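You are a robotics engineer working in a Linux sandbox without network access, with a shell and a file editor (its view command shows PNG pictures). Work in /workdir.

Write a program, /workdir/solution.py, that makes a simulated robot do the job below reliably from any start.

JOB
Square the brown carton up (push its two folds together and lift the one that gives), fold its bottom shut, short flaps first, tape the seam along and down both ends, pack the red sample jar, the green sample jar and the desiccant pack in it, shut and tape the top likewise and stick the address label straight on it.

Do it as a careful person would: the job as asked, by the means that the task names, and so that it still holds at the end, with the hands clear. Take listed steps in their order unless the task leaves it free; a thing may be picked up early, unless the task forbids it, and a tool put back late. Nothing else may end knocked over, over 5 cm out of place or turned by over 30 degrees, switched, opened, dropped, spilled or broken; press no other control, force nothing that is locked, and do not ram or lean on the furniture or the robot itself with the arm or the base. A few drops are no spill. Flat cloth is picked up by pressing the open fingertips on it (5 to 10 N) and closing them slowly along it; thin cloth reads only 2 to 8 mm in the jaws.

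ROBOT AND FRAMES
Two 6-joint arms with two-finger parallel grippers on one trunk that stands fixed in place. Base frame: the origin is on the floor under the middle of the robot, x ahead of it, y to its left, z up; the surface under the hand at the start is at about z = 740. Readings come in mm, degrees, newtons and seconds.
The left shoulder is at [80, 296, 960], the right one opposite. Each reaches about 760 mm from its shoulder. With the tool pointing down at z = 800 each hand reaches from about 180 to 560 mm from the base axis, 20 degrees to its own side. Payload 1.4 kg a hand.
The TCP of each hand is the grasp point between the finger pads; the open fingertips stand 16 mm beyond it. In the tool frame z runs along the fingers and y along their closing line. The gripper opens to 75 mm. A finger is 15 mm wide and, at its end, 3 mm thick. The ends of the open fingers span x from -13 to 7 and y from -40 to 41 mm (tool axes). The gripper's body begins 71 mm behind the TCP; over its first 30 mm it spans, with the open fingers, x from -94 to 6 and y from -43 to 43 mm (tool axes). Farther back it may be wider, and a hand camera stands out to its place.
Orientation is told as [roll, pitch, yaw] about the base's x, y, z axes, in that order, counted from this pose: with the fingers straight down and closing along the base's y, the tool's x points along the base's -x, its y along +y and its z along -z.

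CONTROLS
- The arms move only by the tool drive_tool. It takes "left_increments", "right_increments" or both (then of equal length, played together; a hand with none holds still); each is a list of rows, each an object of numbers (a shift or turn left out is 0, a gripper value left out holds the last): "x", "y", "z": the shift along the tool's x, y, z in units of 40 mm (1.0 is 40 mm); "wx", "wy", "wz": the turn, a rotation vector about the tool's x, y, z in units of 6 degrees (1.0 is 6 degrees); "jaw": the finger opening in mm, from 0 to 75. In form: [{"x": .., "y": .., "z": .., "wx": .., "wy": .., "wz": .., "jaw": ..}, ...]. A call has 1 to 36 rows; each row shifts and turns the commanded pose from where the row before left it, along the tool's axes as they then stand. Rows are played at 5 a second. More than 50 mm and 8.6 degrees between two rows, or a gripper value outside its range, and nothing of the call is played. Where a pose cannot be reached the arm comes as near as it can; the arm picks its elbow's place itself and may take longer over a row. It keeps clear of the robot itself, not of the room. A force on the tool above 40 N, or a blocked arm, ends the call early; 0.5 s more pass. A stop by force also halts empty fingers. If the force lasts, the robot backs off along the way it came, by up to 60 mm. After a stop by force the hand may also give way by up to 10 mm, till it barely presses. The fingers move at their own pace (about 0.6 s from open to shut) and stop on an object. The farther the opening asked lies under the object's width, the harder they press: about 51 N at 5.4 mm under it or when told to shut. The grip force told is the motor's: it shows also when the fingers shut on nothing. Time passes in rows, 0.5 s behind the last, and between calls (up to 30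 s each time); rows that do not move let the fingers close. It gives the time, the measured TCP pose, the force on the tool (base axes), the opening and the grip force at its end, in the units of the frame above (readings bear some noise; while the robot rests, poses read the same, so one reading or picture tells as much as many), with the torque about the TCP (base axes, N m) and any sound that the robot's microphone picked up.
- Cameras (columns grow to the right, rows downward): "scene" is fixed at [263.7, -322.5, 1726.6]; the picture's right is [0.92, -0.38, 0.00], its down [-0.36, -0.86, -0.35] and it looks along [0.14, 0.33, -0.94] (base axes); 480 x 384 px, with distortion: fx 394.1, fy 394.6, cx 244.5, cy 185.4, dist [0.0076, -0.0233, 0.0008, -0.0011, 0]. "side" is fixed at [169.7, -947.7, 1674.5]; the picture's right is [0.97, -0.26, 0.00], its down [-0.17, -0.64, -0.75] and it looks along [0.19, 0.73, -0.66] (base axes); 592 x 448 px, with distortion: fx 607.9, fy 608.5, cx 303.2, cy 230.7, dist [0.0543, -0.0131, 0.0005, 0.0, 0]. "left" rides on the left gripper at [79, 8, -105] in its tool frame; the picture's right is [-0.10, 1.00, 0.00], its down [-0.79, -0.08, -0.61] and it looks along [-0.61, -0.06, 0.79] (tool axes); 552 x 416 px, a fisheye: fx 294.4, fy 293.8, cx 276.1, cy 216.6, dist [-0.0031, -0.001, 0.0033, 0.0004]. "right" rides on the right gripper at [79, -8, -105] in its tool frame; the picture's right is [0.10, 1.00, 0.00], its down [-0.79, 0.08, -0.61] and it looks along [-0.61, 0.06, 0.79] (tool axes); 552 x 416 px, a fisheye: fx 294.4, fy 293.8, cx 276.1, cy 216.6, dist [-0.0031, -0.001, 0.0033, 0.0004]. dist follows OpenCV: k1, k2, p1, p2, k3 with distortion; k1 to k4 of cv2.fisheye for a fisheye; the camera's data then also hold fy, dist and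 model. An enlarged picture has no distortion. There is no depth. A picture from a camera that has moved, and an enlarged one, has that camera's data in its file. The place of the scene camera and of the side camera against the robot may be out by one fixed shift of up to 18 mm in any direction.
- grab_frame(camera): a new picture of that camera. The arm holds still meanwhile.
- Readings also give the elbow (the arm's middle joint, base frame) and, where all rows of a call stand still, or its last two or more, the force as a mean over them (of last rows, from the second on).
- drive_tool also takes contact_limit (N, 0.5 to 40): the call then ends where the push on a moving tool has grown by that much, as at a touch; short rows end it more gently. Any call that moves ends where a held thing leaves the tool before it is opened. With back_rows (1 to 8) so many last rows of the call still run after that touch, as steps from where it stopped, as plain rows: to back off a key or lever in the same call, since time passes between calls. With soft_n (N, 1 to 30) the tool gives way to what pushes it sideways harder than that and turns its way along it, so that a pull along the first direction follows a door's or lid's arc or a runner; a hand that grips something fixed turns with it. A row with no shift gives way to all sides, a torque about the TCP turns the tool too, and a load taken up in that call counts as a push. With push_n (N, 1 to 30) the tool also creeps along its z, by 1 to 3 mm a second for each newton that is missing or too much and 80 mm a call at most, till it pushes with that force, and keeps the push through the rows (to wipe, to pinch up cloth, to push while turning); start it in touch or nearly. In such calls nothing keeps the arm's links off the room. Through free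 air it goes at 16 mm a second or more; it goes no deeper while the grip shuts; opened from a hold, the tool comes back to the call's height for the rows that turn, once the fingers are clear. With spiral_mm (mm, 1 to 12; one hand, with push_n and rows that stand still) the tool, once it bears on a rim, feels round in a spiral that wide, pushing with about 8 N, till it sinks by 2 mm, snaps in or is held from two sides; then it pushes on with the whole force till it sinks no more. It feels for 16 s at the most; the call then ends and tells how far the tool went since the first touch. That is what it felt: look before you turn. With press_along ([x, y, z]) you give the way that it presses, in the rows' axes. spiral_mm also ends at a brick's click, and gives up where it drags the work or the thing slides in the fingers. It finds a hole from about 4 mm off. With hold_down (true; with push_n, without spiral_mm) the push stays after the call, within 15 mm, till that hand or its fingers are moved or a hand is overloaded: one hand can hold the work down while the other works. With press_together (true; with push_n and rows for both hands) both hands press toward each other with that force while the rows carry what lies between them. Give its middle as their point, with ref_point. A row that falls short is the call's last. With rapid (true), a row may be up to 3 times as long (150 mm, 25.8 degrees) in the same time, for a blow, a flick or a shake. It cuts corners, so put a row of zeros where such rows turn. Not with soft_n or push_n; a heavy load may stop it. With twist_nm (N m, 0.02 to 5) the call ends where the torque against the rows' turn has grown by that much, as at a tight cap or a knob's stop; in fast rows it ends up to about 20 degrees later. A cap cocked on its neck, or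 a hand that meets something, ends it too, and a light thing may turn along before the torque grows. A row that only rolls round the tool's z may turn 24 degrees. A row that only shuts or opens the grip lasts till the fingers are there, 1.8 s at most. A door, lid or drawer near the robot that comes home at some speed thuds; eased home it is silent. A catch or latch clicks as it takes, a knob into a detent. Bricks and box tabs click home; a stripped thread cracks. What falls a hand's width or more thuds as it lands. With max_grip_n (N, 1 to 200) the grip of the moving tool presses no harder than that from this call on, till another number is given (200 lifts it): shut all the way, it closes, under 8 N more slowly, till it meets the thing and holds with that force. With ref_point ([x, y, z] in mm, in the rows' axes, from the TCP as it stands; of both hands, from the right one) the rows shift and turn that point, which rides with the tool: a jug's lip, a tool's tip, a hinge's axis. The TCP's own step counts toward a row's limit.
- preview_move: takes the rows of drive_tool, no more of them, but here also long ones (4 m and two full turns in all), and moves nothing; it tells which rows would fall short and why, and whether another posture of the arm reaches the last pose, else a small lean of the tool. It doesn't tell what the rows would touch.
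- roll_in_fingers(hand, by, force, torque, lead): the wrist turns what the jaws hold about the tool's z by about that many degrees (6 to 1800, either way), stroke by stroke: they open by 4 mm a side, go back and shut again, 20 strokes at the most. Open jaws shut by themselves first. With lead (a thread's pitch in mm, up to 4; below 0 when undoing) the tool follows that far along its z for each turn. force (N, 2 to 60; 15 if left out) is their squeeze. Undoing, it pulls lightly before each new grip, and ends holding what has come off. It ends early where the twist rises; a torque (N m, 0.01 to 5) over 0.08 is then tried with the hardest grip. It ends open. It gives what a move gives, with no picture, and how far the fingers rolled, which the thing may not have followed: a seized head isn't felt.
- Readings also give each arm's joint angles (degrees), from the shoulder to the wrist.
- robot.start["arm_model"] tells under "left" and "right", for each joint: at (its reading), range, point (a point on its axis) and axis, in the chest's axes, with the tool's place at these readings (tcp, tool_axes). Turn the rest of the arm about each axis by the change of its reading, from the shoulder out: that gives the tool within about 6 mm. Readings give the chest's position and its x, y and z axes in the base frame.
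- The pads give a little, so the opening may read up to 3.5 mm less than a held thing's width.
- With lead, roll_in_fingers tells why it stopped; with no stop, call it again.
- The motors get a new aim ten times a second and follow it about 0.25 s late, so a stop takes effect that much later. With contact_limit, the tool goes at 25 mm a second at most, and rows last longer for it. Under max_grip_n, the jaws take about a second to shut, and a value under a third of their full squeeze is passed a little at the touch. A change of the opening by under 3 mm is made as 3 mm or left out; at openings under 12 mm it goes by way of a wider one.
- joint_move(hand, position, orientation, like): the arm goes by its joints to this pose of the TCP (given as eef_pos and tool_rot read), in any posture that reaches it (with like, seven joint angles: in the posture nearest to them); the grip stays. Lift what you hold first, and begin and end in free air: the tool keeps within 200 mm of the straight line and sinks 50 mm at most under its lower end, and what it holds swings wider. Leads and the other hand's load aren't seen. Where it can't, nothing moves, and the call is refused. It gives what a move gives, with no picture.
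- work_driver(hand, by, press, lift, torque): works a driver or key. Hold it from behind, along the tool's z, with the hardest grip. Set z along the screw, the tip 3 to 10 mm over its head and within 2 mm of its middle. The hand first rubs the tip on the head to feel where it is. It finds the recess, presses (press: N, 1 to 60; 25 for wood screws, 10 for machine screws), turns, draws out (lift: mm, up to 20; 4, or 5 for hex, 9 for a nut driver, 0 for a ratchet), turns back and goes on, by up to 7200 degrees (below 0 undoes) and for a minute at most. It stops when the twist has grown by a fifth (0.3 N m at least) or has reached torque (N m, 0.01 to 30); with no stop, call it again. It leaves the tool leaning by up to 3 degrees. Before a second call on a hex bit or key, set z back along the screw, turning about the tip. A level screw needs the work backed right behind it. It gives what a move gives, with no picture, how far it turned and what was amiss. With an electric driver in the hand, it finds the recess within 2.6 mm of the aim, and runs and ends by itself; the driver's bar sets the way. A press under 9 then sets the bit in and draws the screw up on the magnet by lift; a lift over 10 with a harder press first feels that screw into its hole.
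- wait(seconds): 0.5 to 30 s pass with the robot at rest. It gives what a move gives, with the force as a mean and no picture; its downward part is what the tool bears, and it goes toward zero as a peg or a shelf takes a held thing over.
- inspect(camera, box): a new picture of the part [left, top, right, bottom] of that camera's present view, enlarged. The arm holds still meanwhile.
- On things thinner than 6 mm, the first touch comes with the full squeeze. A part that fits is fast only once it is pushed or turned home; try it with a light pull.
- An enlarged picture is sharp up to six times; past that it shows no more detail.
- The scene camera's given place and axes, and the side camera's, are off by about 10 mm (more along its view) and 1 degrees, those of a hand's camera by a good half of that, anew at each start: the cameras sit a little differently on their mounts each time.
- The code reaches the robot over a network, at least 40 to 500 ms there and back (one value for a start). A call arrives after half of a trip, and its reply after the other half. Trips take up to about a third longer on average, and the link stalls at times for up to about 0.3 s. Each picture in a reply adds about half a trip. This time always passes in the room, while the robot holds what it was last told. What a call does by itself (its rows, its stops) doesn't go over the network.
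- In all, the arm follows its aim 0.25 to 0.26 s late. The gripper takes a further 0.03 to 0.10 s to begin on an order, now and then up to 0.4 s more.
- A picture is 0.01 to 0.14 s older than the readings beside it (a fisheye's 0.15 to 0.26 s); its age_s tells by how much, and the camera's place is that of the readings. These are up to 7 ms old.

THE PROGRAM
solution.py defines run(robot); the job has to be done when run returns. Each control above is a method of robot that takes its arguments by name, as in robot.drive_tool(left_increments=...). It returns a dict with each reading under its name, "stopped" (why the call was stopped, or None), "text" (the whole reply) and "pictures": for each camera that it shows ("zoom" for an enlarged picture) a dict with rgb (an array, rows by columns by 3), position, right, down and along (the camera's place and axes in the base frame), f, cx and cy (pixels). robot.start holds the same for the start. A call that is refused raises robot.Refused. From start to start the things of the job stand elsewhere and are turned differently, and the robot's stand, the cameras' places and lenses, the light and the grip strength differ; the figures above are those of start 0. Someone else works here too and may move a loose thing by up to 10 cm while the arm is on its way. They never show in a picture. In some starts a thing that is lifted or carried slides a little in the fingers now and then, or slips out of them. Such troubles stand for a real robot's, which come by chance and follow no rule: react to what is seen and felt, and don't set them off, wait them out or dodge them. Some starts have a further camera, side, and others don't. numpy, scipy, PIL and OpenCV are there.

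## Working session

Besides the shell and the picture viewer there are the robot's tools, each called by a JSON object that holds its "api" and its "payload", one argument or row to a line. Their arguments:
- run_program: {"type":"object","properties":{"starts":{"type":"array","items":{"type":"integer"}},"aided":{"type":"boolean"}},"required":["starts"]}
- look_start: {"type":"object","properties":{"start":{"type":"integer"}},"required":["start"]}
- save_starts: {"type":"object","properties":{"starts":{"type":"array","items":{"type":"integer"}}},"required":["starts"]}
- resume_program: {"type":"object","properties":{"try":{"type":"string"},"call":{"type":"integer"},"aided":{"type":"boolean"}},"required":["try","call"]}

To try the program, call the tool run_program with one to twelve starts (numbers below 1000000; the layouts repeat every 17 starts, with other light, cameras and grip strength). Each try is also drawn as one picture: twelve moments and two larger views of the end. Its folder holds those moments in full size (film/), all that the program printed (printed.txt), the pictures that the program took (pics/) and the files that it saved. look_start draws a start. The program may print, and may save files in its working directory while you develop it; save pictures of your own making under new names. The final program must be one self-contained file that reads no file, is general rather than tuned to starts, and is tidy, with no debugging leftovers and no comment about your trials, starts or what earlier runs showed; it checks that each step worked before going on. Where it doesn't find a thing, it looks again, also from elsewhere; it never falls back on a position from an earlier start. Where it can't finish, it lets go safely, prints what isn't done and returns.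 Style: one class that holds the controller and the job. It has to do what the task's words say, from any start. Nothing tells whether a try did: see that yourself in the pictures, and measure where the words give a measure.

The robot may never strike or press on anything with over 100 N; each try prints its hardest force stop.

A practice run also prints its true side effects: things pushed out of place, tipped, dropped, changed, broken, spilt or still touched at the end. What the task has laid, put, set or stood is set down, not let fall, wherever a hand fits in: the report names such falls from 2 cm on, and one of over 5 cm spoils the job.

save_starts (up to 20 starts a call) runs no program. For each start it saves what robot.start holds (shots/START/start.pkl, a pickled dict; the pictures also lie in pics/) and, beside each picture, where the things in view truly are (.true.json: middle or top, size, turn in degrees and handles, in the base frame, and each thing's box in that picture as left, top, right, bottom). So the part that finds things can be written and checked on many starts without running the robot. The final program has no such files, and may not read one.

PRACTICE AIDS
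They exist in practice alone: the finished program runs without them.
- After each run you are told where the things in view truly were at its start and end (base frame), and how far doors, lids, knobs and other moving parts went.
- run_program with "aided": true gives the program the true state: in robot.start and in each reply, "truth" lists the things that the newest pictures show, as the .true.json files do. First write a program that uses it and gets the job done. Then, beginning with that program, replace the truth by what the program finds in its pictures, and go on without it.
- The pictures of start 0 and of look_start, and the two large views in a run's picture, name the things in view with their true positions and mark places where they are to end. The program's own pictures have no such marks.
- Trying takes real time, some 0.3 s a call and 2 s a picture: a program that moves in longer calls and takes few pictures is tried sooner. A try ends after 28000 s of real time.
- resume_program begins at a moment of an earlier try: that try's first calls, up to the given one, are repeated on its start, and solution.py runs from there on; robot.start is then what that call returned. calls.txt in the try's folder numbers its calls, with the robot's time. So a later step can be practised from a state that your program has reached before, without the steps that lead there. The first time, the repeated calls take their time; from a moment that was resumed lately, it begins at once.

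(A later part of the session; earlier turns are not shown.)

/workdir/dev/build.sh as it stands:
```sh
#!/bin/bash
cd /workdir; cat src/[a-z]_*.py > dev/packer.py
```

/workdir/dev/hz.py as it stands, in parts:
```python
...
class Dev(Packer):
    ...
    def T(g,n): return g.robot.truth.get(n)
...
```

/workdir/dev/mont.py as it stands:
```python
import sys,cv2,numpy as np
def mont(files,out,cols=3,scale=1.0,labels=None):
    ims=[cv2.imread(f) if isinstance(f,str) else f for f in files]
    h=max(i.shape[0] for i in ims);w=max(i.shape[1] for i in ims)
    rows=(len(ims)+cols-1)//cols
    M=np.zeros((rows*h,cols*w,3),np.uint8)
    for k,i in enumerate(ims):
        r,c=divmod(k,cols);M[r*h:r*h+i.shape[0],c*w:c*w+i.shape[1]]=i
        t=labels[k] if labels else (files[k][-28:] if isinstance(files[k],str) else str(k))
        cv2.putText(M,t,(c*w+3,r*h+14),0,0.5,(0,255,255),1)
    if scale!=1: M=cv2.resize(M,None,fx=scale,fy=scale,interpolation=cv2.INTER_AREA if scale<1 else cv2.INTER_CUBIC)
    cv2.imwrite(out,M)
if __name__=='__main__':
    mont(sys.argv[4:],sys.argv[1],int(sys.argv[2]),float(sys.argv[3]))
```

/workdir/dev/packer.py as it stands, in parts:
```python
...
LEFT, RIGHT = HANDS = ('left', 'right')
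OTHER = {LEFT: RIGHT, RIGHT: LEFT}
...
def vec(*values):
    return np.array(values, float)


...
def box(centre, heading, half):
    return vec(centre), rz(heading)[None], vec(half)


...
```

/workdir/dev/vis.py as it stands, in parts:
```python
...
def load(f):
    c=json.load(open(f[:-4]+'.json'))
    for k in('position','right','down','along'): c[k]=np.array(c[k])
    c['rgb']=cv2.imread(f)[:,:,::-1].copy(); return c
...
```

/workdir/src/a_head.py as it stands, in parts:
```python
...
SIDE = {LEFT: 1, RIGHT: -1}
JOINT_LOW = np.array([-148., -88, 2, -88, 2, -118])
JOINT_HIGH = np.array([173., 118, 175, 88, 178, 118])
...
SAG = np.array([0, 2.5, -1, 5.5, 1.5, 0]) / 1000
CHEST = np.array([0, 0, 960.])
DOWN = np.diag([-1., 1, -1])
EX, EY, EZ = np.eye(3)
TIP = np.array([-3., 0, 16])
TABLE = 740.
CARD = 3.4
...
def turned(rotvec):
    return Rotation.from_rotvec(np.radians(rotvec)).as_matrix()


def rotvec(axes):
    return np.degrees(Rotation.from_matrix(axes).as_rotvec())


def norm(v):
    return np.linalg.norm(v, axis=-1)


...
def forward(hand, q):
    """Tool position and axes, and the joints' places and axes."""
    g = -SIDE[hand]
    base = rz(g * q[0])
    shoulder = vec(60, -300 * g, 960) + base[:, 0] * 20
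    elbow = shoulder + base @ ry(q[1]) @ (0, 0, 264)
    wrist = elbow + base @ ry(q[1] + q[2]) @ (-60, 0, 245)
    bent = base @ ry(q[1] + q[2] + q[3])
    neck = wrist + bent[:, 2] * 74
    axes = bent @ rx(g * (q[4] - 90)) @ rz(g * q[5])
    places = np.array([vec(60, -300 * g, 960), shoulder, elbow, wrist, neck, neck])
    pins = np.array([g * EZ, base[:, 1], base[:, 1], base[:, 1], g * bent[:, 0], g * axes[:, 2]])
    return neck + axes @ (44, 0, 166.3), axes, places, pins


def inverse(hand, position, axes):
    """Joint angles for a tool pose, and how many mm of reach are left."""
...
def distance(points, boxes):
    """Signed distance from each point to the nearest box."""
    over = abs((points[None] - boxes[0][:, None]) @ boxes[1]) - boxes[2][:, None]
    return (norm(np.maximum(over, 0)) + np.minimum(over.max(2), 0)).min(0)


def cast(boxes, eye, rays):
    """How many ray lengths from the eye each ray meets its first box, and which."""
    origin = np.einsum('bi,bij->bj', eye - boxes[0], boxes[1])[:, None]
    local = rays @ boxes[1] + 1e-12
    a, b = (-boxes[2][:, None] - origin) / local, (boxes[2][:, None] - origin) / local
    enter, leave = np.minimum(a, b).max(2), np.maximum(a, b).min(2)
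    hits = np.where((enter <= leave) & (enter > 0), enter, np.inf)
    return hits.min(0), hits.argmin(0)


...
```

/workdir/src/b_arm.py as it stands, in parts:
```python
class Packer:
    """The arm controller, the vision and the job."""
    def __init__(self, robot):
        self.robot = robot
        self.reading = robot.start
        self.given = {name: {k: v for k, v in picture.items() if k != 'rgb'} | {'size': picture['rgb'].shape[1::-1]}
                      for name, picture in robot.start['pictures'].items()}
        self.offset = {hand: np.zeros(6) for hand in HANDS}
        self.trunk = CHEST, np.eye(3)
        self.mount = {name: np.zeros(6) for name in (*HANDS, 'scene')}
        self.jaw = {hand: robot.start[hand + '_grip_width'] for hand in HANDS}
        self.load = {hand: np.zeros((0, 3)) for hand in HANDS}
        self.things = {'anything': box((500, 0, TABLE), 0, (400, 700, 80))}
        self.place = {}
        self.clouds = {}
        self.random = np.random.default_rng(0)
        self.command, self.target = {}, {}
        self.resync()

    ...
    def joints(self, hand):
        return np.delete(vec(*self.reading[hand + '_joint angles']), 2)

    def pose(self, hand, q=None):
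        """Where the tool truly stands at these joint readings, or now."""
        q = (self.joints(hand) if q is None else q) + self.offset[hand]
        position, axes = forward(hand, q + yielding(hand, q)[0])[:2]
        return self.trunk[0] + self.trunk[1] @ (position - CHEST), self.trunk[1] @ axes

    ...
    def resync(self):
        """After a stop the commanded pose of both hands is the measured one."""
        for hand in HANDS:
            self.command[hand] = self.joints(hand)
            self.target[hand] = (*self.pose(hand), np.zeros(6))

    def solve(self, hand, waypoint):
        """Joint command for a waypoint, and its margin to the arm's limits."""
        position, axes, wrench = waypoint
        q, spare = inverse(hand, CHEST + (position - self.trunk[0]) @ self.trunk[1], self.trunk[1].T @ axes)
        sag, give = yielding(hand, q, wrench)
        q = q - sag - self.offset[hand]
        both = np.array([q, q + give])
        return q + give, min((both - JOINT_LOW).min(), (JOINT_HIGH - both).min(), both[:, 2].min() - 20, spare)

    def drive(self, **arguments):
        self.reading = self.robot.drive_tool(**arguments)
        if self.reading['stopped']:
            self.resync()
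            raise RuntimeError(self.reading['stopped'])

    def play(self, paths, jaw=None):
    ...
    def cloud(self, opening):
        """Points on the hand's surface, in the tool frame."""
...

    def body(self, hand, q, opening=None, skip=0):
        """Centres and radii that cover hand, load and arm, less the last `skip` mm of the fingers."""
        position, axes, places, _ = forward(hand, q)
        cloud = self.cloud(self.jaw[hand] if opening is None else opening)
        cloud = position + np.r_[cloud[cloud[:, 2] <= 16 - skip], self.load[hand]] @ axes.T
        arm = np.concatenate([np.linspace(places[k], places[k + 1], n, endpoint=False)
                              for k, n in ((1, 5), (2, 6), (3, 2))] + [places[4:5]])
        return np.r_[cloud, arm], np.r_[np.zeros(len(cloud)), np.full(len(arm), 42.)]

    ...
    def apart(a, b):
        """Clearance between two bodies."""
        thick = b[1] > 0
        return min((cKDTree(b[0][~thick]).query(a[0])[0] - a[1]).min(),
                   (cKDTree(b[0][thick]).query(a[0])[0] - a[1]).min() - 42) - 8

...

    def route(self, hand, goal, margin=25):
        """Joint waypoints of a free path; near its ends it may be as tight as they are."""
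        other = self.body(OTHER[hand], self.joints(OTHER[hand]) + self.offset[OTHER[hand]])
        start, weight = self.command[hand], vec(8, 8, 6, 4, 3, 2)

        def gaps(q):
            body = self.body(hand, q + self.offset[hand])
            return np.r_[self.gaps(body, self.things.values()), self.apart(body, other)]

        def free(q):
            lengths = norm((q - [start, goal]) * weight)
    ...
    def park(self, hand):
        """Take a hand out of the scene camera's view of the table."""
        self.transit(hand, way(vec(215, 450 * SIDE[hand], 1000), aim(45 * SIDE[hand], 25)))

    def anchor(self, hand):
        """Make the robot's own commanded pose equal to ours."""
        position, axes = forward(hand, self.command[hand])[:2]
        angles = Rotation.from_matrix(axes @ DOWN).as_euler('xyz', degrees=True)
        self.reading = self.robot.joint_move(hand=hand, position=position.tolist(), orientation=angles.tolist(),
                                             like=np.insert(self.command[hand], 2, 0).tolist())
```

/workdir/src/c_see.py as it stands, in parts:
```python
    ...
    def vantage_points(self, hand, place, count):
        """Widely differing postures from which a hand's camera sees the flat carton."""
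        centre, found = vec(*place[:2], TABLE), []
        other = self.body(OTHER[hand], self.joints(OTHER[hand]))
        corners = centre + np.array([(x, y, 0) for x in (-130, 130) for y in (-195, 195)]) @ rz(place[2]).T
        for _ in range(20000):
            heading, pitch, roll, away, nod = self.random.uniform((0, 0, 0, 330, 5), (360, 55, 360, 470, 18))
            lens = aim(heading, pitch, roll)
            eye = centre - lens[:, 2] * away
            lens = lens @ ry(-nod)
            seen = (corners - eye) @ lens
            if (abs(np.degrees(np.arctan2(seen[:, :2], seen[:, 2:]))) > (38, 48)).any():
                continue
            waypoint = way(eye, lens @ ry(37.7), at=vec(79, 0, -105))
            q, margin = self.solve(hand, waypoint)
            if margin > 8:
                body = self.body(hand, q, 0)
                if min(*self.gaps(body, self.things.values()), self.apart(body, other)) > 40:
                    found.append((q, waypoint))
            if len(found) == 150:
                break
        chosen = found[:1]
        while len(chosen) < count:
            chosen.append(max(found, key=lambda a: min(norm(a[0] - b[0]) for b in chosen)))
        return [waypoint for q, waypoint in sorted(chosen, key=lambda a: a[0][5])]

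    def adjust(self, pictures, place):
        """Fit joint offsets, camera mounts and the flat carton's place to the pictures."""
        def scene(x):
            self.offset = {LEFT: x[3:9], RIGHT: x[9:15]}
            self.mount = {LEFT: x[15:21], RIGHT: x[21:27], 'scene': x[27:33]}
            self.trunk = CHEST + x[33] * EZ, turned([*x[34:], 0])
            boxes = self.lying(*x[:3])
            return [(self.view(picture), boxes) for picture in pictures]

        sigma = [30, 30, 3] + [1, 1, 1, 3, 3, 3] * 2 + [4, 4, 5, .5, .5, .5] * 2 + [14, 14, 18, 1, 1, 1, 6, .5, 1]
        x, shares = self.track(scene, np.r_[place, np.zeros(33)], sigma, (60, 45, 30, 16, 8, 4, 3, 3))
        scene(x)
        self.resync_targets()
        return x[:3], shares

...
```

```bash
cd /workdir; for s in 0 2 7 12 13 10; do echo "-- $s"; sed 's/array//g; s/  */ /g' runs/044_start$s/log.txt | cut -c1-420; done
```

```text
-- 0
#25 SHORT right hand out of reach, approached as far as the arm can: row 1 (row 1: the arm would meet the robot's body; short by 9.0 mm and 4.0 degrees)
#27 SHORT right hand out of reach, approached as far as the arm can: row 1 (row 1: the arm can't take that pose from this posture; short by 6.0 mm and 2.0 degrees)
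#29 SHORT right hand out of reach, approached as far as the arm can: row 1 (row 1: the arm would meet the robot's body; short by 13.0 mm and 6.0 degrees)
#31 SHORT right hand out of reach, approached as far as the arm can: row 1 (row 1: the arm would meet the robot's body; short by 15.0 mm and 8.0 degrees)
#33 SHORT right hand out of reach, approached as far as the arm can: row 1 (row 1: joint 6 at its end (1 is at the shoulder); short by 23.0 mm and 5.0 degrees)
#35 SHORT right hand out of reach, approached as far as the arm can: row 1 (row 1: the arm would meet the robot's body; short by 19.0 mm and 7.0 degrees)
#53 SHORT right hand out of reach, approached as far as the arm can: row 1 (row 1: the arm would meet the robot's body; short by 8.0 mm and 8.0 degrees)
#55 SHORT right hand out of reach, approached as far as the arm can: row 1 (row 1: the arm would meet the robot's body; short by 42.0 mm and 4.0 degrees)
#57 SHORT right hand out of reach, approached as far as the arm can: row 9 (row 9: joint 4 at its end (1 is at the shoulder); short by 4.0 mm and 6.0 degrees)
#59 SHORT right hand out of reach, approached as far as the arm can: row 3 (row 3: the arm can't take that pose from this posture; short by 16.0 mm and 6.0 degrees)
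#61 SHORT right hand out of reach, approached as far as the arm can: row 3 (row 3: joint 4 at its end (1 is at the shoulder); short by 5.0 mm and 3.0 degrees)
#63 SHORT right hand out of reach, approached as far as the arm can: row 1 (row 1: joint 4 at its end (1 is at the shoulder); short by 9.0 mm and 4.0 degrees)
#65 SHORT right hand out of reach, approached as far as the arm can: row 1 (row 1: joint 5 at its end (1 is at the shoulder); short by 7.0 mm and 3.0 degrees)
#67 SHORT right hand out of reach, approached as far as the arm can: row 2 (row 2: the arm would meet the robot's body; short by 6.0 mm and 6.0 degrees)
#85 SHORT right hand out of reach, approached as far as the arm can: row 1 (row 1: the arm would meet the robot's body; short by 7.0 mm and 8.0 degrees)
#87 SHORT right hand out of reach, approached as far as the arm can: row 1 (row 1: the arm would meet the robot's body; short by 35.0 mm and 7.0 degrees)
#89 SHORT right hand out of reach, approached as far as the arm can: row 1 (row 1: the arm would meet the robot's body; short by 31.0 mm and 7.0 degrees)
#91 SHORT right hand out of reach, approached as far as the arm can: row 2 (row 2: joint 4 at its end (1 is at the shoulder); short by 4.0 mm and 4.0 degrees)
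#93 SHORT right hand out of reach, approached as far as the arm can: row 1 (row 1: joint 5 at its end (1 is at the shoulder); short by 10.0 mm and 3.0 degrees)
#95 SHORT right hand out of reach, approached as far as the arm can: row 1 (row 1: joint 5 at its end (1 is at the shoulder); short by 18.0 mm and 7.0 degrees)
#97 SHORT right hand out of reach, approached as far as the arm can: row 1 (row 1: joint 5 at its end (1 is at the shoulder); short by 19.0 mm and 7.0 degrees)
#99 SHORT right hand out of reach, approached as far as the arm can: row 5 (row 5: the arm would meet the robot's body; short by 25.0 mm and 6.0 degrees)
Traceback (most recent call last):
 File "/workdir/dev/hz.py", line 42, in steps
 else: getattr(g,n)(); g.mark(n)
 ~~~~~~~~~~~~^^
 File "/workdir/dev/packer.py", line 650, in calibrate
 raise RuntimeError('the cameras could not be calibrated')
RuntimeError: the cameras could not be calibrated

== failed call 100 t=139.2
-- 2
== calibrate call 36 t=80.0
== survey call 39 t=86.1
flat [ 535.5 -279.1 17.6] [ 523.4 -287.5 17. ]
{'left': ([-1.3, 0.2, 0. , 0.2, 0.1, -0.5]), 'right': ([ 1.2, -0.7, 0.5, -2.9, 0.2, 1.3])} {'left': ([ 0.5, -6. , 0.5, -0. , 0.2, 0.1]), 'right': ([ 5.1, 6.1, -1.7, 0.3, -0.2, -0.3]), 'scene': ([10.5, -8.3, 5.6, -0.1, -0.2, -1.1])} [ 0. 0. 962.1] [-0.3 -0.3 0. ]
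{'label': ([710. , 71.5, -32. ]), 'red': ([576.5, 149.5, 0. ]), 'green': ([458. , 80.5, 0. ]), 'pack': ([570.5, 14.5, 130.8]), 'gun': ([ 520.5, -596. , 20.8])}
{'name': 'blue tape gun', 'centre': [585.0, -560.0, 769.0], 'size': [307.0, 125.0, 58.0], 'yaw': 25.0, 'tilt': 0, 'foot_top_z': [740.0, 798.0], 'handles': [[508.0, -616.0, 769.0]], 'n': 41}
== show call 41 t=89.2
-- 7
#27 SHORT right hand out of reach, approached as far as the arm can: row 16 (row 16: the arm would meet the robot's body; short by 1.0 mm and 5.0 degrees)
#29 SHORT right hand out of reach, approached as far as the arm can: row 1 (row 1: the arm would meet the robot's body; short by 19.0 mm and 7.0 degrees)
#33 SHORT right hand out of reach, approached as far as the arm can: row 11 (row 11: joint 4 at its end (1 is at the shoulder); short by 14.0 mm and 4.0 degrees)
== calibrate call 36 t=74.2
#38 SHORT right hand out of reach, approached as far as the arm can: row 3 (row 3: joint 4 at its end (1 is at the shoulder); short by 13.0 mm and 2.0 degrees)
Traceback (most recent call last):
 File "/workdir/dev/hz.py", line 42, in steps
 else: getattr(g,n)(); g.mark(n)
 ~~~~~~~~~~~~^^
 File "/workdir/dev/packer.py", line 701, in survey
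 raise RuntimeError('not found: ' + ', '.join(missing))
RuntimeError: not found: gun

== failed call 43 t=84.2
-- 12
== calibrate call 36 t=74.8
== survey call 39 t=80.9
flat [ 541. -160.4 83.9] [ 542.4 -164.7 83. ]
{'left': ([-0.9, -0.1, -0.8, 2.8, -0.3, 2.4]), 'right': ([ 0.9, -0.9, 0.1, 0.5, 1. , -0.7])} {'left': ([-4. , 5.3, 2.8, -0.8, -0. , 0.1]), 'right': ([ 3.4, 4.6, -0.1, -0.1, -0. , -0.2]), 'scene': ([-7.9, 11.9, -4.3, 0.5, 0.2, 0.3])} [ 0. 0. 951.4] [-0.5 -0.7 0. ]
{'label': ([564.5, 70. , -18.4]), 'red': ([393.5, 274. , 0. ]), 'green': ([399.5, 55. , 0. ]), 'pack': ([374. , 158.5, 82.8]), 'gun': ([ 390. , -548. , 14.4])}
{'name': 'blue tape gun', 'centre': [470.0, -516.0, 769.0], 'size': [307.0, 125.0, 58.0], 'yaw': 15.0, 'tilt': 0, 'foot_top_z': [740.0, 798.0], 'handles': [[384.0, -557.0, 769.0]], 'n': 41}
== show call 41 t=85.6
-- 13
== calibrate call 36 t=64.6
== survey call 39 t=69.9
flat [ 497.9 -306. -0.4] [ 512. -300. 0.]
{'left': ([ 1.8, -0.6, 0.2, 0.2, 1.5, -0.1]), 'right': ([-1.3, -0.6, 0.7, 2.9, -1.4, -1.2])} {'left': ([ 2.3, 0.6, -4.3, 0.2, -0.4, -0.4]), 'right': ([-0. , 0.3, -5.6, 0.1, 0.4, 0.2]), 'scene': ([16.5, 4.9, 0.2, 0. , 1.2, 0.4])} [ 0. 0. 957.5] [ 0.2 -0.7 0. ]
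{'label': ([615.5, 32.5, 0. ]), 'red': ([615.5, -77. , 0. ]), 'green': ([399.5, 73. , 0. ]), 'pack': ([488. , 56.5, 164.4]), 'gun': ([ 427.5, -662. , 4. ])}
{'name': 'blue tape gun', 'centre': [536.0, -636.0, 769.0], 'size': [307.0, 125.0, 58.0], 'yaw': 10.0, 'tilt': 0, 'foot_top_z': [740.0, 798.0], 'handles': [[447.0, -669.0, 769.0]], 'n': 41}
== show call 41 t=72.2
-- 10
#23 SHORT right hand out of reach, approached as far as the arm can: row 9 (row 9: the arm would meet the robot's body; short by 6.0 mm and 3.0 degrees)
#25 SHORT right hand out of reach, approached as far as the arm can: row 2 (row 2: the arm would meet the robot's body; short by 15.0 mm and 8.0 degrees)
#29 SHORT right hand out of reach, approached as far as the arm can: row 6 (row 6: the arm would meet the robot's body; short by 4.0 mm and 3.0 degrees)
#31 SHORT right hand out of reach, approached as far as the arm can: row 1 (row 1: the arm would meet the robot's body; short by 33.0 mm and 6.0 degrees)
#33 SHORT right hand out of reach, approached as far as the arm can: row 1 (row 1: the arm would meet the robot's body; short by 8.0 mm and 6.0 degrees)
#35 SHORT right hand out of reach, approached as far as the arm can: row 1 (row 1: the arm would meet the robot's body; short by 6.0 mm and 6.0 degrees)
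#53 SHORT right hand out of reach, approached as far as the arm can: row 1 (row 1: the arm would meet the robot's body; short by 8.0 mm and 8.0 degrees)
#55 SHORT right hand out of reach, approached as far as the arm can: row 1 (row 1: the arm would meet the robot's body; short by 40.0 mm and 7.0 degrees)
#59 SHORT right hand out of reach, approached as far as the arm can: row 7 (row 7: the arm would meet the robot's body; short by 10.0 mm and 8.0 degrees)
#61 SHORT right hand out of reach, approached as far as the arm can: row 2 (row 2: the arm would meet the robot's body; short by 34.0 mm and 6.0 degrees)
#63 SHORT right hand out of reach, approached as far as the arm can: row 6 (row 6: the arm would meet the robot's body; short by 6.0 mm and 7.0 degrees)
#65 SHORT right hand out of reach, approached as far as the arm can: row 26 (row 26: joint 6 at its end (1 is at the shoulder); short by 10.0 mm and 4.0 degrees)
#85 SHORT right hand out of reach, approached as far as the arm can: row 20 (row 20: joint 3, 6 at its end (1 is at the shoulder); short by 3.0 mm and 4.0 degrees)
#91 STOP stopped in row 3 (right hand): the force on the tool passed its limit at 40 N (the readings are from after the stop); the commanded pose is now the me
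 ~~~~~~~~~^^^^^^^^^^^^^^^^^^^^^^^
 File "/workdir/dev/packer.py", line 264, in play
 self.drive(**arguments)
 ~~~~~~~~~~^^^^^^^^^^^^^
 File "/workdir/dev/packer.py", line 248, in drive
 raise RuntimeError(self.reading['stopped'])
RuntimeError: stopped in row 3 (right hand): the force on the tool passed its limit at 40 N (the readings are from after the stop); the commanded pose is now the measured one

== failed call 91 t=156.0
```

```bash
cd /workdir && ls runs/044_start7 | head -20; sed -n 25,29p runs/044_start7/calls.txt | cut -c1-300; cat dev/col.py | head -40; python3 - <<'E'
import pickle
s=pickle.load(open('/workdir/shots/0/start.pkl','rb')); print(s['arm_model']['right'])
E
```

```text
at_calibrate.pkl
at_failed.pkl
calls.txt
film
film.png
log.txt
pics
printed.txt
shots.pkl
solution.py
25 57.0 s drive_tool
26 57.2 s grab_frame
27 61.2 s drive_tool
28 61.4 s grab_frame
29 62.4 s drive_tool
import numpy as np
from rig import *
def cloud(w=0,h='left'):
    P=[]
    for z in np.r_[16:-71:-6]:
        xh=np.interp(-z,[-16,8,27,38,45],[-8,-33,-57,-79,-100]); t=np.interp(-z,[-16,4,25,60,71],[3,7,25,25,10])
        for x in np.linspace(xh,2,2+int((2-xh)/10)):
            for y in (w/2,w/2+t): P+=[(x,y,z),(x,-y,z)]
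    for z in(-71,-86,-101):
        for x in np.linspace(-94,6,11):
            for y in np.linspace(-48,48,9): P.append((x,y,z))
    for z in range(-110,-200,-15):
        for a in range(0,360,30): c,s=cs(a); P.append((-44+33*c,33*s,z))
    for x in(65,95):
        for y in(-22,22):
            for z in(-95,-125): P.append((x,y,z))
    for f in np.linspace(0,1,8): P.append((79-100*f,0,-115-20*f))
    return np.array(P,float)
def arm(h,p,R):
    q=ik(h,p,R)[0]; _,_,(p0,p1,p2,p3)=fk(h,q,True)
    return np.array([p3+(p2-p3)*f for f in(0,.5,1)]+[p2+(p1-p2)*f for f in(.2,.4,.6,.8,1)])
def boxd(P,c,R,half):
    X=abs((P-c)@R)-half; return np.linalg.norm(np.maximum(X,0),axis=1)+np.minimum(X.max(1),0)
def clear(h,pose,w,boxes,skip=0):
    "name -> clearance; skip: ignore the last mm of the fingers"
    C=cloud(w); C=C[C[:,2]<=16-skip]; P=pose[0]+C@pose[1].T; Q=arm(h,*pose)
    o={'m':ik(h,*pose)[1],'tab':min(P[:,2].min(),Q[:,2].min()-40)-740}
    for n,b in boxes.items(): o[n]=min(boxd(P,*b).min(),boxd(Q,*b).min()-40)
    return o
def fmt(o): return ' '.join(f'{k}={v:.0f}' for k,v in o.items())
def hh(pl,wl,pr,wr):
    P=pl[0]+cloud(wl)@pl[1].T; Q=pr[0]+cloud(wr)@pr[1].T
    from scipy.spatial import cKDTree
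    a,b=arm('left',*pl),arm('right',*pr)
    return min(cKDTree(P).query(Q)[0].min(),cKDTree(a).query(Q)[0].min()-40,cKDTree(b).query(P)[0].min()-40,cKDTree(a).query(b)[0].min()-80)
{'at': [45.18, 18.97, 0.0, 87.69, 72.87, 89.55, 45.13], 'range': [[-148.0, 173.0], [-88.0, 118.0], [0.0, 0.0], [2.0, 175.0], [-88.0, 88.0], [2.0, 178.0], [-118.0, 118.0]], 'point': [[60.0, -300.0, -40.9], [74.1, -285.8, 0.0], [74.1, -285.8, 0.0], [134.6, -224.9, 249.7], [312.1, -46.2, 236.9], [340.4, -17.8, 163.3], [312.6, -45.4, 127.6]], 'axis': [[0.0, 0.0, 1.0], [-0.7093, 0.7049, 0.0], [0.0, 0.0, 0.0], [-0.7093, 0.7049, 0.0], [-0.7093, 0.7049, 0.0], [-0.7048, -0.7093, -0.0083], [0.0002, 0.0115, -0.9999]], 'slides': [False, False, False, False, False, False, False], 'tcp': [268.6, -43.9, -3.4], 'tool_axes': [[-1.0, -0.0009, -0.0002], [-0.0009, 0.9999, 0.0115], [0.0002, 0.0115, -0.9999]]}
```

```bash
cd /workdir && cat > solution.py <<'E'
import sys; sys.path.insert(0,'/workdir/dev')
from hz import *
def run(robot):
    g=Packer(robot); rng=np.random.default_rng(1); out=[]
    g.park(RIGHT); g.anchor(RIGHT); g.park(LEFT); g.anchor(LEFT)
    for h in (RIGHT,LEFT):
        for i in range(450 if h==RIGHT else 150):
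            q1=rng.uniform([-40,-50,22,-87,3,-117],[110,90,174,87,177,117]); Q=np.linspace(g.command[h],q1,37); P=[forward(h,q)[:2] for q in Q]
            rows=[dict(zip(('x','y','z','wx','wy','wz'),np.r_[(b[0]-a[0])@a[1]/40,rotvec(a[1].T@b[1])/6].tolist())) for a,b in zip(P,P[1:])]
            try: t=robot.preview_move(**{h+'_increments':rows})['text']
            except robot.Refused as e: t='REF '+str(e)
            out.append((h,Q,t))
    pickle.dump((g.command,out),open('pv.pkl','wb'))
E
```

```text
(no output)
```

{"api": "run_program", "payload": {
  "starts": [13]
}}

```text
start 13: the program ran to its end; ended at 49 s after 604 calls; force stops 0; side effects: none; picture: runs/045_start13/film.png
truly, at the start (base frame, mm): brown carton middle [512.0, -220.0, 742.0], turned -90.0 degrees; red sample jar middle [628.0, -69.0, 760.0], turned 99.0 degrees; brown carton inside top [467.0, -220.0, 823.0], turned -90.0 degrees; green sample jar middle [409.0, 80.0, 760.0], turned -90.0 degrees; desiccant pack middle [499.0, 64.0, 752.0], turned -16.0 degrees; address label middle [627.0, 40.0, 815.0], turned -90.0 degrees; brown carton left bottom flap middle [424.0, -185.0, 748.0], turned to 0.0 degrees (shut 90.0, open 0.0); brown carton front bottom flap middle [421.0, -220.0, 742.0], turned to 0.0 degrees (shut 90.0, open 0.0); brown carton back bottom flap middle [421.0, -380.0, 751.0], turned to 0.0 degrees (shut 90.0, open 0.0); brown carton left wall middle [512.0, -185.0, 748.0], turned to 2.0 degrees (shut 90.0, open 0.0); brown carton back wall middle [512.0, -380.0, 751.0], turned to 178.0 degrees (shut 90.0, open 0.0); brown carton left top flap middle [599.0, -185.0, 748.0], turned to 0.0 degrees (shut 90.0, open 0.0); brown carton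 front top flap middle [603.0, -220.0, 742.0], turned to 0.0 degrees (shut 90.0, open 0.0); brown carton back top flap middle [603.0, -380.0, 751.0], turned to 0.0 degrees (shut 90.0, open 0.0)
truly, at the end (base frame, mm): brown carton middle [512.0, -220.0, 742.0], turned -90.0 degrees; red sample jar middle [628.0, -69.0, 760.0], turned 99.0 degrees; brown carton inside top [467.0, -220.0, 823.0], turned -90.0 degrees; green sample jar middle [409.0, 80.0, 760.0], turned -90.0 degrees; desiccant pack middle [499.0, 64.0, 752.0], turned -16.0 degrees; address label middle [627.0, 40.0, 815.0], turned -90.0 degrees; brown carton back bottom flap middle [421.0, -380.0, 751.0], turned to 0.0 degrees (shut 90.0, open 0.0); brown carton right bottom flap middle [424.0, -415.0, 745.0], turned to -0.0 degrees (shut 90.0, open 0.0); brown carton back wall middle [512.0, -380.0, 751.0], turned to 178.0 degrees (shut 90.0, open 0.0); brown carton front bottom flap middle [421.0, -220.0, 742.0], turned to 0.0 degrees (shut 90.0, open 0.0); brown carton left bottom flap middle [424.0, -185.0, 748.0], turned to 0.0 degrees (shut 90.0, open 0.0)
truly, parts that move: brown carton left bottom flap turns from 90 (shut) to 0 (open) degrees: 0 at the start, 0 to 0 on the way, 0 at the end; brown carton front bottom flap turns from 90 (shut) to 0 (open) degrees: 0 at the start, 0 to 0 on the way, 0 at the end; brown carton back bottom flap turns from 90 (shut) to 0 (open) degrees: 0 at the start, 0 to 0 on the way, 0 at the end; brown carton left wall turns from 90 (shut) to 0 (open) degrees: 2 at the start, 2 to 2 on the way, 2 at the end; brown carton back wall turns from 90 (shut) to 0 (open) degrees: 178 at the start, 178 to 178 on the way, 178 at the end; brown carton left top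 flap turns from 90 (shut) to 0 (open) degrees: 0 at the start, 0 to 0 on the way, 0 at the end; brown carton front top flap turns from 90 (shut) to 0 (open) degrees: 0 at the start, 0 to 0 on the way, 0 at the end; brown carton back top flap turns from 90 (shut) to 0 (open) degrees: 0 at the start, 0 to 0 on the way, 0 at the end
```

```bash
cd /workdir && python3 - <<'E'
import pickle
c,o=pickle.load(open('runs/045_start13/pv.pkl','rb'))
for h,Q,t in o[:9]: print(Q[-1].round(),t[:330].replace('\n',' | '))
E
```

```text
[ 37.  83.  44.  78.  57. -18.] every row is in reach
[ 84.   7. 106. -82. 134.   9.] every row is in reach
[  9.  60.  68.  -8.  26. -23.] every row is in reach
[ -9. -13. 136. -38.  87. 112.] every row is in reach
[104.  51. 104. -39.  31. 110.] right hand would fall short: row 28, 29, 30, 31, 32, 33, 34, 35, 36 (row 28: the arm would meet the robot's body; short by 7.0 mm and 1.0 degrees; no clear posture reaches the last pose from here)
[ 37. -34. 117.  48. 110.  98.] every row is in reach
[-34.  24.  92. -76. 115.  83.] every row is in reach
[ 49. -14. 150.   2.  92.  59.] every row is in reach
[-18.  65. 126.  50.  36.  71.] every row is in reach
```

```bash
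cd /workdir && cat > /tmp/t8.py <<'E'
import sys,os,re; sys.path.insert(0,'/workdir/dev'); os.chdir('/tmp')
from hz import *
np.set_printoptions(precision=0)
c,o=pickle.load(open('/workdir/runs/045_start13/pv.pkl','rb'))
class R: start=pickle.load(open('/workdir/shots/13/start.pkl','rb'))
g=Packer(R)
def seg(P,a,b): t=np.clip((P-a)@(b-a)/norm(b-a)**2,0,1); return norm(P-a-t[:,None]*(b-a))
def feats(h,q):
    p,A,pl,pin=forward(h,q); C=g.cloud(75); P=p+C@A.T; b=g.body(h,q); oth=g.body(OTHER[h],c[OTHER[h]])
    knee=pl[2]+np.cross(pin[2],(pl[3]-pl[2]))*0
    pts,r=b; pole=(np.hypot(pts[:,0]+55,pts[:,1])-r).min(); plat=(distance(pts,box((35,0,660),0,(125,450,200)))-r).min()
    return vec(seg(P,pl[2],pl[3]).min(),seg(P,pl[1],pl[2]).min(),seg(P,pl[0]-(0,0,100),pl[0]).min(),pole,plat,g.apart(b,oth))
ok=[];bad=[];oth=[]
for h,Q,t in o:
    m=re.search(r'fall short: row ([\d, ]+)\(row \d+: ([^;]*)',t)
    if t.startswith('REF'): continue
    n=int(m[1].split(',')[0]) if m else 37
    ok+=[(h,q,feats(h,q)) for q in Q[max(1,n-12):n]]
    if m: (bad if 'body' in m[2] else oth).append((h,Q[n],feats(h,Q[n]),m[2]))
print(len(ok),len(bad),len(oth)); F=np.array([f for _,_,f in ok]); print('ok min',np.percentile(F,[0,1,5],axis=0))
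for h,q,f,_ in sorted(bad,key=lambda b:-min(b[2][3]-30,b[2][4],b[2][5]))[:40]: print(h[0],q,f)
print([(b[1].round().tolist(),b[3][:25]) for b in oth[:6]])
E
python3 /tmp/t8.py | sed 's/  */ /g'
```

```text
7195 169 15
ok min [[ 41. 16. 32. 32. -100. -15.]
 [ 42. 45. 72. 82. -7. 60.]
 [ 44. 73. 95. 145. 16. 181.]]
r [ 63. -20. 79. -32. 61. 43.] [ 61. 304. 494. 98. 58. 303.]
r [ 38. -37. 137. 58. 137. 25.] [ 53. 46. 62. 265. 58. 392.]
r [-23. -36. 59. -33. 41. 55.] [ 51. 296. 492. 107. 58. 387.]
r [ 80. -3. 74. -68. 81. -91.] [ 72. 277. 509. 91. 58. 284.]
r [ 36. -39. 138. 73. 94. 61.] [ 72. 39. 58. 181. 58. 358.]
r [ 89. -18. 85. -32. 113. 13.] [ 65. 306. 481. 90. 58. 240.]
r [ 55. -35. 77. -7. 49. -5.] [ 55. 302. 468. 128. 58. 390.]
r [ 43. -29. 63. 9. 40. 84.] [ 50. 265. 456. 131. 58. 408.]
r [ 77. 7. 54. -26. 77. 22.] [ 71. 314. 557. 110. 58. 208.]
r [-20. -33. 142. 77. 122. -77.] [ 60. 40. 60. 216. 58. 396.]
r [-22. -29. 44. 2. 19. 63.] [ 45. 221. 447. 123. 58. 396.]
r [ 66. -34. 86. 2. 64. 75.] [ 64. 307. 438. 105. 58. 329.]
r [ 53. -17. 71. -41. 28. -22.] [ 48. 289. 504. 103. 58. 377.]
r [ 28. -26. 134. 73. 90. 4.] [ 72. 30. 77. 264. 58. 411.]
l [ 59. -16. 79. -54. 33. -32.] [ 48. 284. 484. 94. 58. 357.]
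l [-30. -42. 134. 66. 43. -27.] [ 53. 45. 63. 180. 58. 363.]
l [ 21. -40. 139. 78. 150. 56.] [ 46. 16. 29. 280. 58. 429.]
l [-21. -31. 143. 43. 86. 10.] [ 75. 47. 64. 217. 58. 397.]
l [ 73. -39. 89. 6. 32. -32.] [ 47. 294. 423. 89. 58. 320.]
r [ 90. 0. 54. 27. 114. -106.] [ 64. 290. 504. 83. 58. 194.]
r [ 67. -4. 71. -69. 30. -77.] [ 47. 270. 498. 80. 58. 305.]
r [-35. -41. 58. -16. 31. 17.] [ 48. 297. 495. 79. 58. 353.]
r [ -6. -33. 140. 71. 89. -49.] [ 73. 40. 59. 244. 48. 425.]
r [ 71. 3. 72. -59. 59. 55.] [ 61. 283. 513. 78. 58. 206.]
l [-25. -28. 141. 73. 112. -20.] [ 66. 41. 61. 215. 47. 393.]
r [ 10. -17. 136. 72. 95. -6.] [ 73. 20. 71. 273. 38. 441.]
r [ 91. 34. 44. -60. 84. -90.] [ 75. 287. 559. 68. 58. 89.]
r [ -4. -14. 135. 65. 87. -5.] [ 76. 37. 69. 264. 37. 435.]
r [ -1. -14. 136. 64. 81. -11.] [ 73. 31. 62. 265. 36. 437.]
r [ 24. -3. 144. 51. 117. 36.] [ 63. 44. 53. 257. 22. 424.]
r [-22. 13. 134. 74. 53. -2.] [ 57. 33. 88. 293. 21. 477.]
r [74. -8. 61. 5. 87. 97.] [ 76. 313. 515. 51. 58. 307.]
r [-40. -3. 146. 68. 44. -57.] [ 53. 24. 28. 284. 14. 446.]
r [-39. -0. 139. 70. 104. -12.] [ 70. 28. 57. 297. 13. 457.]
r [ 71. 34. 108. -16. 44. 86.] [ 52. 284. 375. 132. 8. 12.]
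l [ 97. 24. 45. -67. 130. -33.] [ 56. 275. 542. 36. 58. 158.]
l [-12. 15. 139. 51. 66. 15.] [ 65. 60. 81. 291. 5. 472.]
r [ 2. 28. 144. 5. 87. -3.] [ 76. 151. 110. 286. 5. 468.]
r [ 28. -4. 139. 57. 59. -31.] [ 61. 36. 56. 227. 5. 355.]
r [ 24. 31. 134. 26. 120. 29.] [ 61. 147. 122. 279. 5. 422.]
[([72.0, 41.0, 88.0, -74.0, 35.0, 55.0], 'the arm would meet the ot'), ([77.0, 49.0, 42.0, 9.0, 103.0, 73.0], 'the arm would meet the ot'), ([78.0, 35.0, 54.0, 51.0, 84.0, 91.0], 'the arm would meet the ot'), ([66.0, 66.0, 43.0, 32.0, 21.0, 17.0], 'the arm would meet the ot'), ([86.0, 27.0, 63.0, 55.0, 81.0, 43.0], 'the arm would meet the ot'), ([74.0, 53.0, 56.0, 31.0, 66.0, -56.0], 'the arm would meet the ot')]
```

```bash
cd /workdir && cat >> /tmp/t8.py <<'E'
print('----')
def gap(h,q):
    p,A,pl,pin=forward(h,q); P=p+g.cloud(75)@A.T; pts,r=g.body(h,q)
    B=[box((35,0,660),0,(125,450,200)),box((-55,0,1000),0,(35,35,400)),box((-55,0,1600),0,(130,170,250))]
    return vec(seg(P,pl[0]-(0,0,100),pl[0]).min()-70,seg(P,pl[1],pl[2]).min()-50,*[(distance(pts,b)-r).min() for b in B],g.apart((pts,r),g.body(OTHER[h],c[OTHER[h]])))
Gb=np.array([gap(h,q) for h,q,_,_ in bad+oth]); k=np.argsort(-Gb.min(1))[:12]
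for i in k: h,q=(bad+oth)[i][:2]; print(h[0],q,Gb[i],forward(h,q)[0],forward(h,q)[2][4],(bad+oth)[i][3][-9:])
Go=np.array([gap(h,q) for h,q,_ in ok]); print((Go<15).mean(0)*100)
E
python3 /tmp/t8.py | sed 's/  */ /g' | sed -n '/----/,$p'
```

```text
----
r [ 71. 34. 108. -16. 44. 86.] [305. 234. 8. 84. 133. 12.] [ 76. 216. 931.] [197. 105. 983.] ot's body
l [-12. 15. 139. 51. 66. 15.] [ 11. 10. 5. 245. 172. 472.] [195. 250. 838.] [276. 347. 954.] ot's body
r [ 2. 28. 144. 5. 87. -3.] [ 40. 101. 5. 241. 195. 468.] [ 270. -289. 718.] [ 303. -293. 887.] ot's body
r [ 24. 31. 134. 26. 120. 29.] [ 52. 97. 5. 233. 176. 422.] [ 269. -281. 748.] [ 302. -194. 893.] ot's body
r [ -3. 9. 133. 60. 86. 21.] [ 17. 12. 4. 242. 150. 455.] [ 189. -280. 858.] [ 289. -312. 993.] ot's body
r [ 78. 44. 54. -60. 62. -71.] [480. 233. 58. 90. 21. 3.] [ 143. 305. 1363.] [ 160. 187. 1239.] other arm
r [-30. -22. 161. 45. 140. -82.] [ 5. 21. 3. 183. 129. 396.] [ 79. -491. 913.] [ 166. -362. 987.] ot's body
r [66. 66. 43. 32. 21. 17.] [370. 173. 28. 140. 254. 2.] [144. 274. 928.] [290. 210. 992.] other arm
r [-21. 50. 131. 5. 107. -18.] [ 80. 153. 2. 248. 313. 496.] [ 237. -434. 661.] [ 312. -398. 812.] ot's body
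l [ 75. 29. 70. -51. 30. -74.] [446. 235. 58. 102. 2. 9.] [ 80. -267. 1331.] [ 175. -142. 1260.] other arm
r [101. -14. 149. 21. 140. 29.] [ 36. 52. 2. 37. 164. 226.] [130. -66. 889.] [ 21. -103. 1017.] ot's body
l [ 3. 28. 137. 44. 47. 17.] [ 38. 32. 1. 238. 195. 429.] [191. 171. 830.] [289. 289. 908.] ot's body
[3. 4. 5. 0. 6. 0.]
```

```bash
cd /workdir
python3 - <<'E'
def sub(f,a,b,n=1):
    s=open(f).read(); assert s.count(a)>=1,(f,a); open(f,'w').write(s.replace(a,b) if n==0 else s.replace(a,b,n))
def between(f,a,b,new):
    s=open(f).read(); i=s.index(a); j=s.index(b,i); open(f,'w').write(s[:i]+new+s[j:])
A,B,C='src/a_head.py','src/b_arm.py','src/c_see.py'
sub(A,"CHEST = np.array([0, 0, 960.])\n","")
sub(A,"JOINT_LOW =","SHOULDER = {hand: np.array([60, 300. * SIDE[hand], 960]) for hand in HANDS}\nJOINT_LOW =")
sub(A,"vec(60, -300 * g, 960)","SHOULDER[hand]",0)
sub(A,"(60, -300 * g, 960)","SHOULDER[hand]")
sub(A,"def cast(",'''def off_line(points, a, b):
    """Least distance of the points from a line segment."""
    share = np.clip((points - a) @ (b - a) / ((b - a) @ (b - a)), 0, 1)
    return norm(points - a - share[:, None] * (b - a)).min()


def cast(''')
sub(B,"self.trunk = CHEST, np.eye(3)","self.base = {hand: (SHOULDER[hand], np.eye(3)) for hand in HANDS}")
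sub(B,"        return self.trunk[0] + self.trunk[1] @ (position - CHEST), self.trunk[1] @ axes","        origin, tilt = self.base[hand]\n        return origin + tilt @ (position - SHOULDER[hand]), tilt @ axes")
sub(B,"        q, spare = inverse(hand, CHEST + (position - self.trunk[0]) @ self.trunk[1], self.trunk[1].T @ axes)","        origin, tilt = self.base[hand]\n        q, spare = inverse(hand, SHOULDER[hand] + (position - origin) @ tilt, tilt.T @ axes)")
sub(B,'''        if self.reading['stopped']:
            self.resync()
            raise RuntimeError(self.reading['stopped'])
''','''        if self.reading['stopped'] or 'out of reach' in self.reading['text']:
            self.resync()
            raise RuntimeError(self.reading['stopped'] or 'a move fell short')
''')
between(B,"    def body(","    def route(",'''    def body(self, hand, waypoint=None, q=None, opening=None, skip=0):
        """Points on hand and load, less the last `skip` mm of the fingers; centres of balls that cover
        the arm; and the hand's clearance to its own arm."""
        if q is None:
            q = self.joints(hand) if waypoint is None else self.solve(hand, (*waypoint[:2], np.zeros(6)))[0]
        position, axes = self.pose(hand, q)
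        places = forward(hand, q + self.offset[hand])[2]
        cloud = self.cloud(self.jaw[hand] if opening is None else opening)
        cloud = position + np.r_[cloud[cloud[:, 2] <= 16 - skip], self.load[hand]] @ axes.T
        arm = [places[k] + (places[k + 1] - places[k]) * i / n for k, n in ((1, 5), (2, 6), (3, 2)) for i in range(n)]
        own = min(off_line(cloud, places[0] - 100 * EZ, places[0]) - 65, off_line(cloud, *places[1:3]) - 45)
        return cloud, np.array([*arm, places[4]]), own

    @staticmethod
    def apart(a, b):
        """Clearance between two bodies."""
        return min(cdist(a[i], b[j]).min() - BALL * (i + j) for i in (0, 1) for j in (0, 1)) - 8

    @staticmethod
    def gaps(body, things):
        """Clearance of a body to the table, to the robot itself and to each thing."""
        points, radii = np.r_[body[:2]], np.repeat([0, BALL], [len(body[0]), len(body[1])])
        gaps = [(distance(points, thing) - radii).min() for thing in (STAND, *things)]
        return vec((points[:, 2] - radii).min() - TABLE, min(body[2], gaps[0]), *gaps[1:])

''')
sub(B,"other = self.body(OTHER[hand], self.joints(OTHER[hand]) + self.offset[OTHER[hand]])","other = self.body(OTHER[hand])")
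sub(B,"self.body(hand, q + self.offset[hand])","self.body(hand, q=q)")
sub(A,"from scipy.spatial import cKDTree","from scipy.spatial.distance import cdist")
sub(A,"TABLE = 740.","BALL = 42\nSTAND = (np.array([(35., 0, 660), (-55, 0, 1000), (-55, 0, 1600)]), np.array([np.eye(3)] * 3),\n         np.array([(125., 450, 200), (35, 35, 400), (130, 170, 250)]))\nTABLE = 740.")
sub(C,"other = self.body(OTHER[hand], self.joints(OTHER[hand]))","other = self.body(OTHER[hand])")
sub(C,"self.body(hand, q, 0)","self.body(hand, q=q, opening=0)")
sub(C,"            self.trunk = CHEST + x[33] * EZ, turned([*x[34:], 0])","            self.base = {hand: (SHOULDER[hand] + x[33:36] * SIDE[hand] + x[36] * EZ, turned([*x[37:], 0]))\n                         for hand in HANDS}")
sub(C,"6, .5, 1]","4, 2, 2, 6, .5, 1]")
sub(C,"np.zeros(33)]","np.zeros(36)]")
E
bash dev/build.sh; python3 dev/mont.py /tmp/m.png 3 0.8 runs/044_start{2,12,13}/pics/041_right.png runs/044_start{2,12,13}/pics/039_right.png; ls runs/044_start13/pics | tail -4
```

```text
049_right.json
049_right.png
052_right.json
052_right.png[ WARN:0@0.013] global loadsave.cpp:275 findDecoder imread_('runs/044_start12/pics/041_right.png'): can't open/read file: check file path/integrity
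[ WARN:0@0.013] global loadsave.cpp:275 findDecoder imread_('runs/044_start13/pics/041_right.png'): can't open/read file: check file path/integrity
[ WARN:0@0.021] global loadsave.cpp:275 findDecoder imread_('runs/044_start12/pics/039_right.png'): can't open/read file: check file path/integrity
[ WARN:0@0.021] global loadsave.cpp:275 findDecoder imread_('runs/044_start13/pics/039_right.png'): can't open/read file: check file path/integrity
Traceback (most recent call last):
  File "/workdir/dev/mont.py", line 14, in <module>
    mont(sys.argv[4:],sys.argv[1],int(sys.argv[2]),float(sys.argv[3]))
    ~~~~^^^^^^^^^^^^^^^^^^^^^^^^^^^^^^^^^^^^^^^^^^^^^^^^^^^^^^^^^^^^^^
  File "/workdir/dev/mont.py", line 4, in mont
    h=max(i.shape[0] for i in ims);w=max(i.shape[1] for i in ims)
  File "/workdir/dev/mont.py", line 4, in <genexpr>
    h=max(i.shape[0] for i in ims);w=max(i.shape[1] for i in ims)
          ^^^^^^^
AttributeError: 'NoneType' object has no attribute 'shape'
```

View /tmp/m.png

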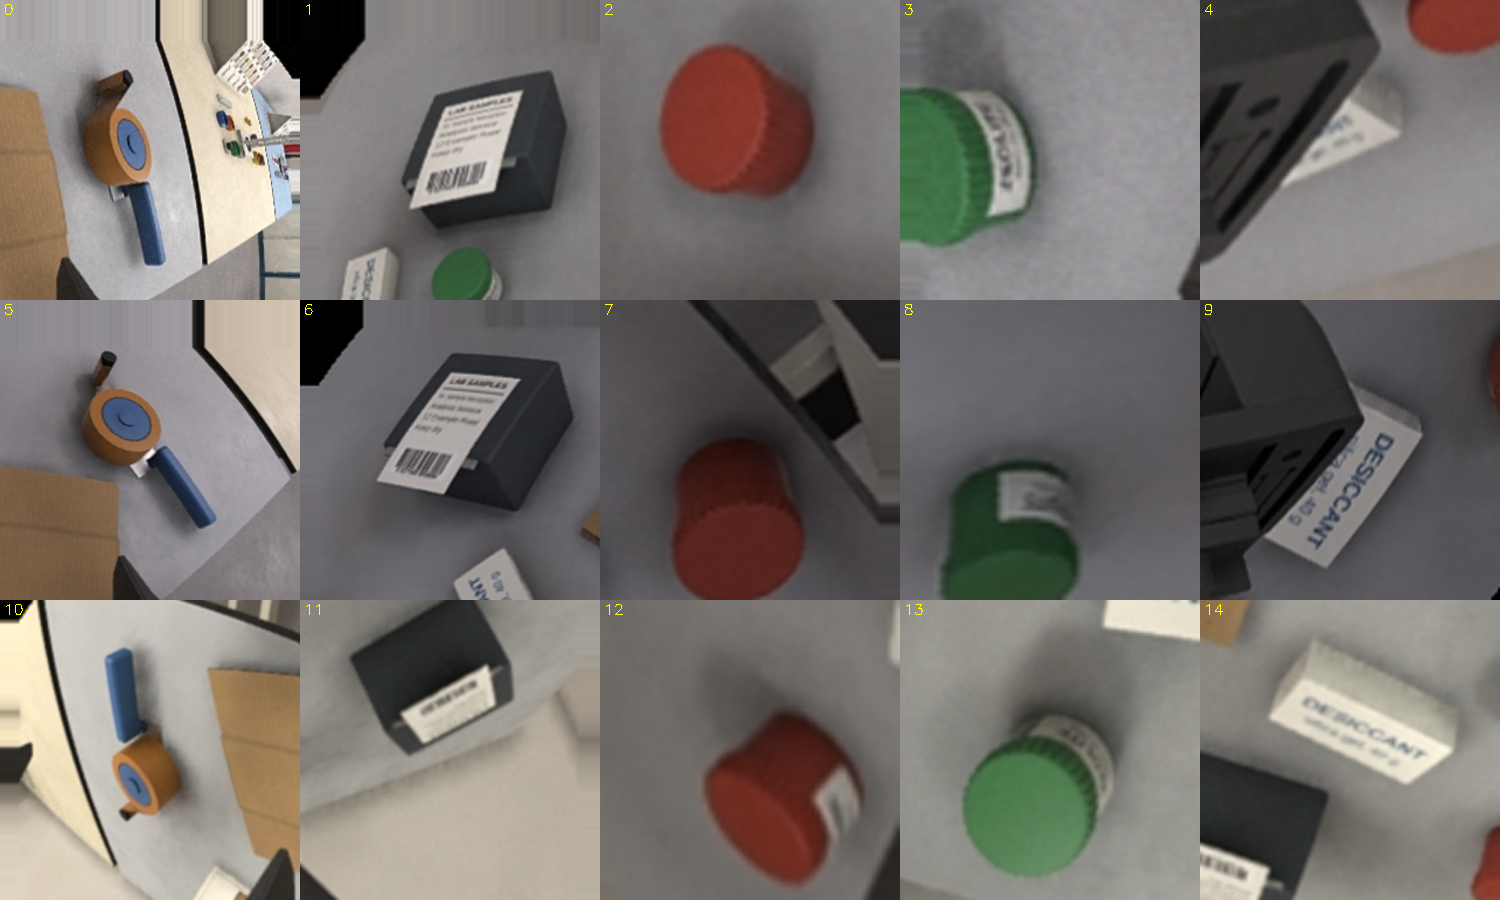

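```bash
cd /workdir && cat > /tmp/t9.py <<'E'
import sys,os; sys.path.insert(0,'/workdir/dev'); os.chdir('/tmp')
from hz import *
ims=[]
for s in(2,12,13):
    sh=pickle.load(open(f'/workdir/runs/044_start{s}/shots.pkl','rb')); ims.append(sh[-1][1]['rgb'][...,::-1])
cv2.imwrite('/tmp/m.png',np.hstack(ims))
E
python3 /tmp/t9.py
```

```text
(no output)
```

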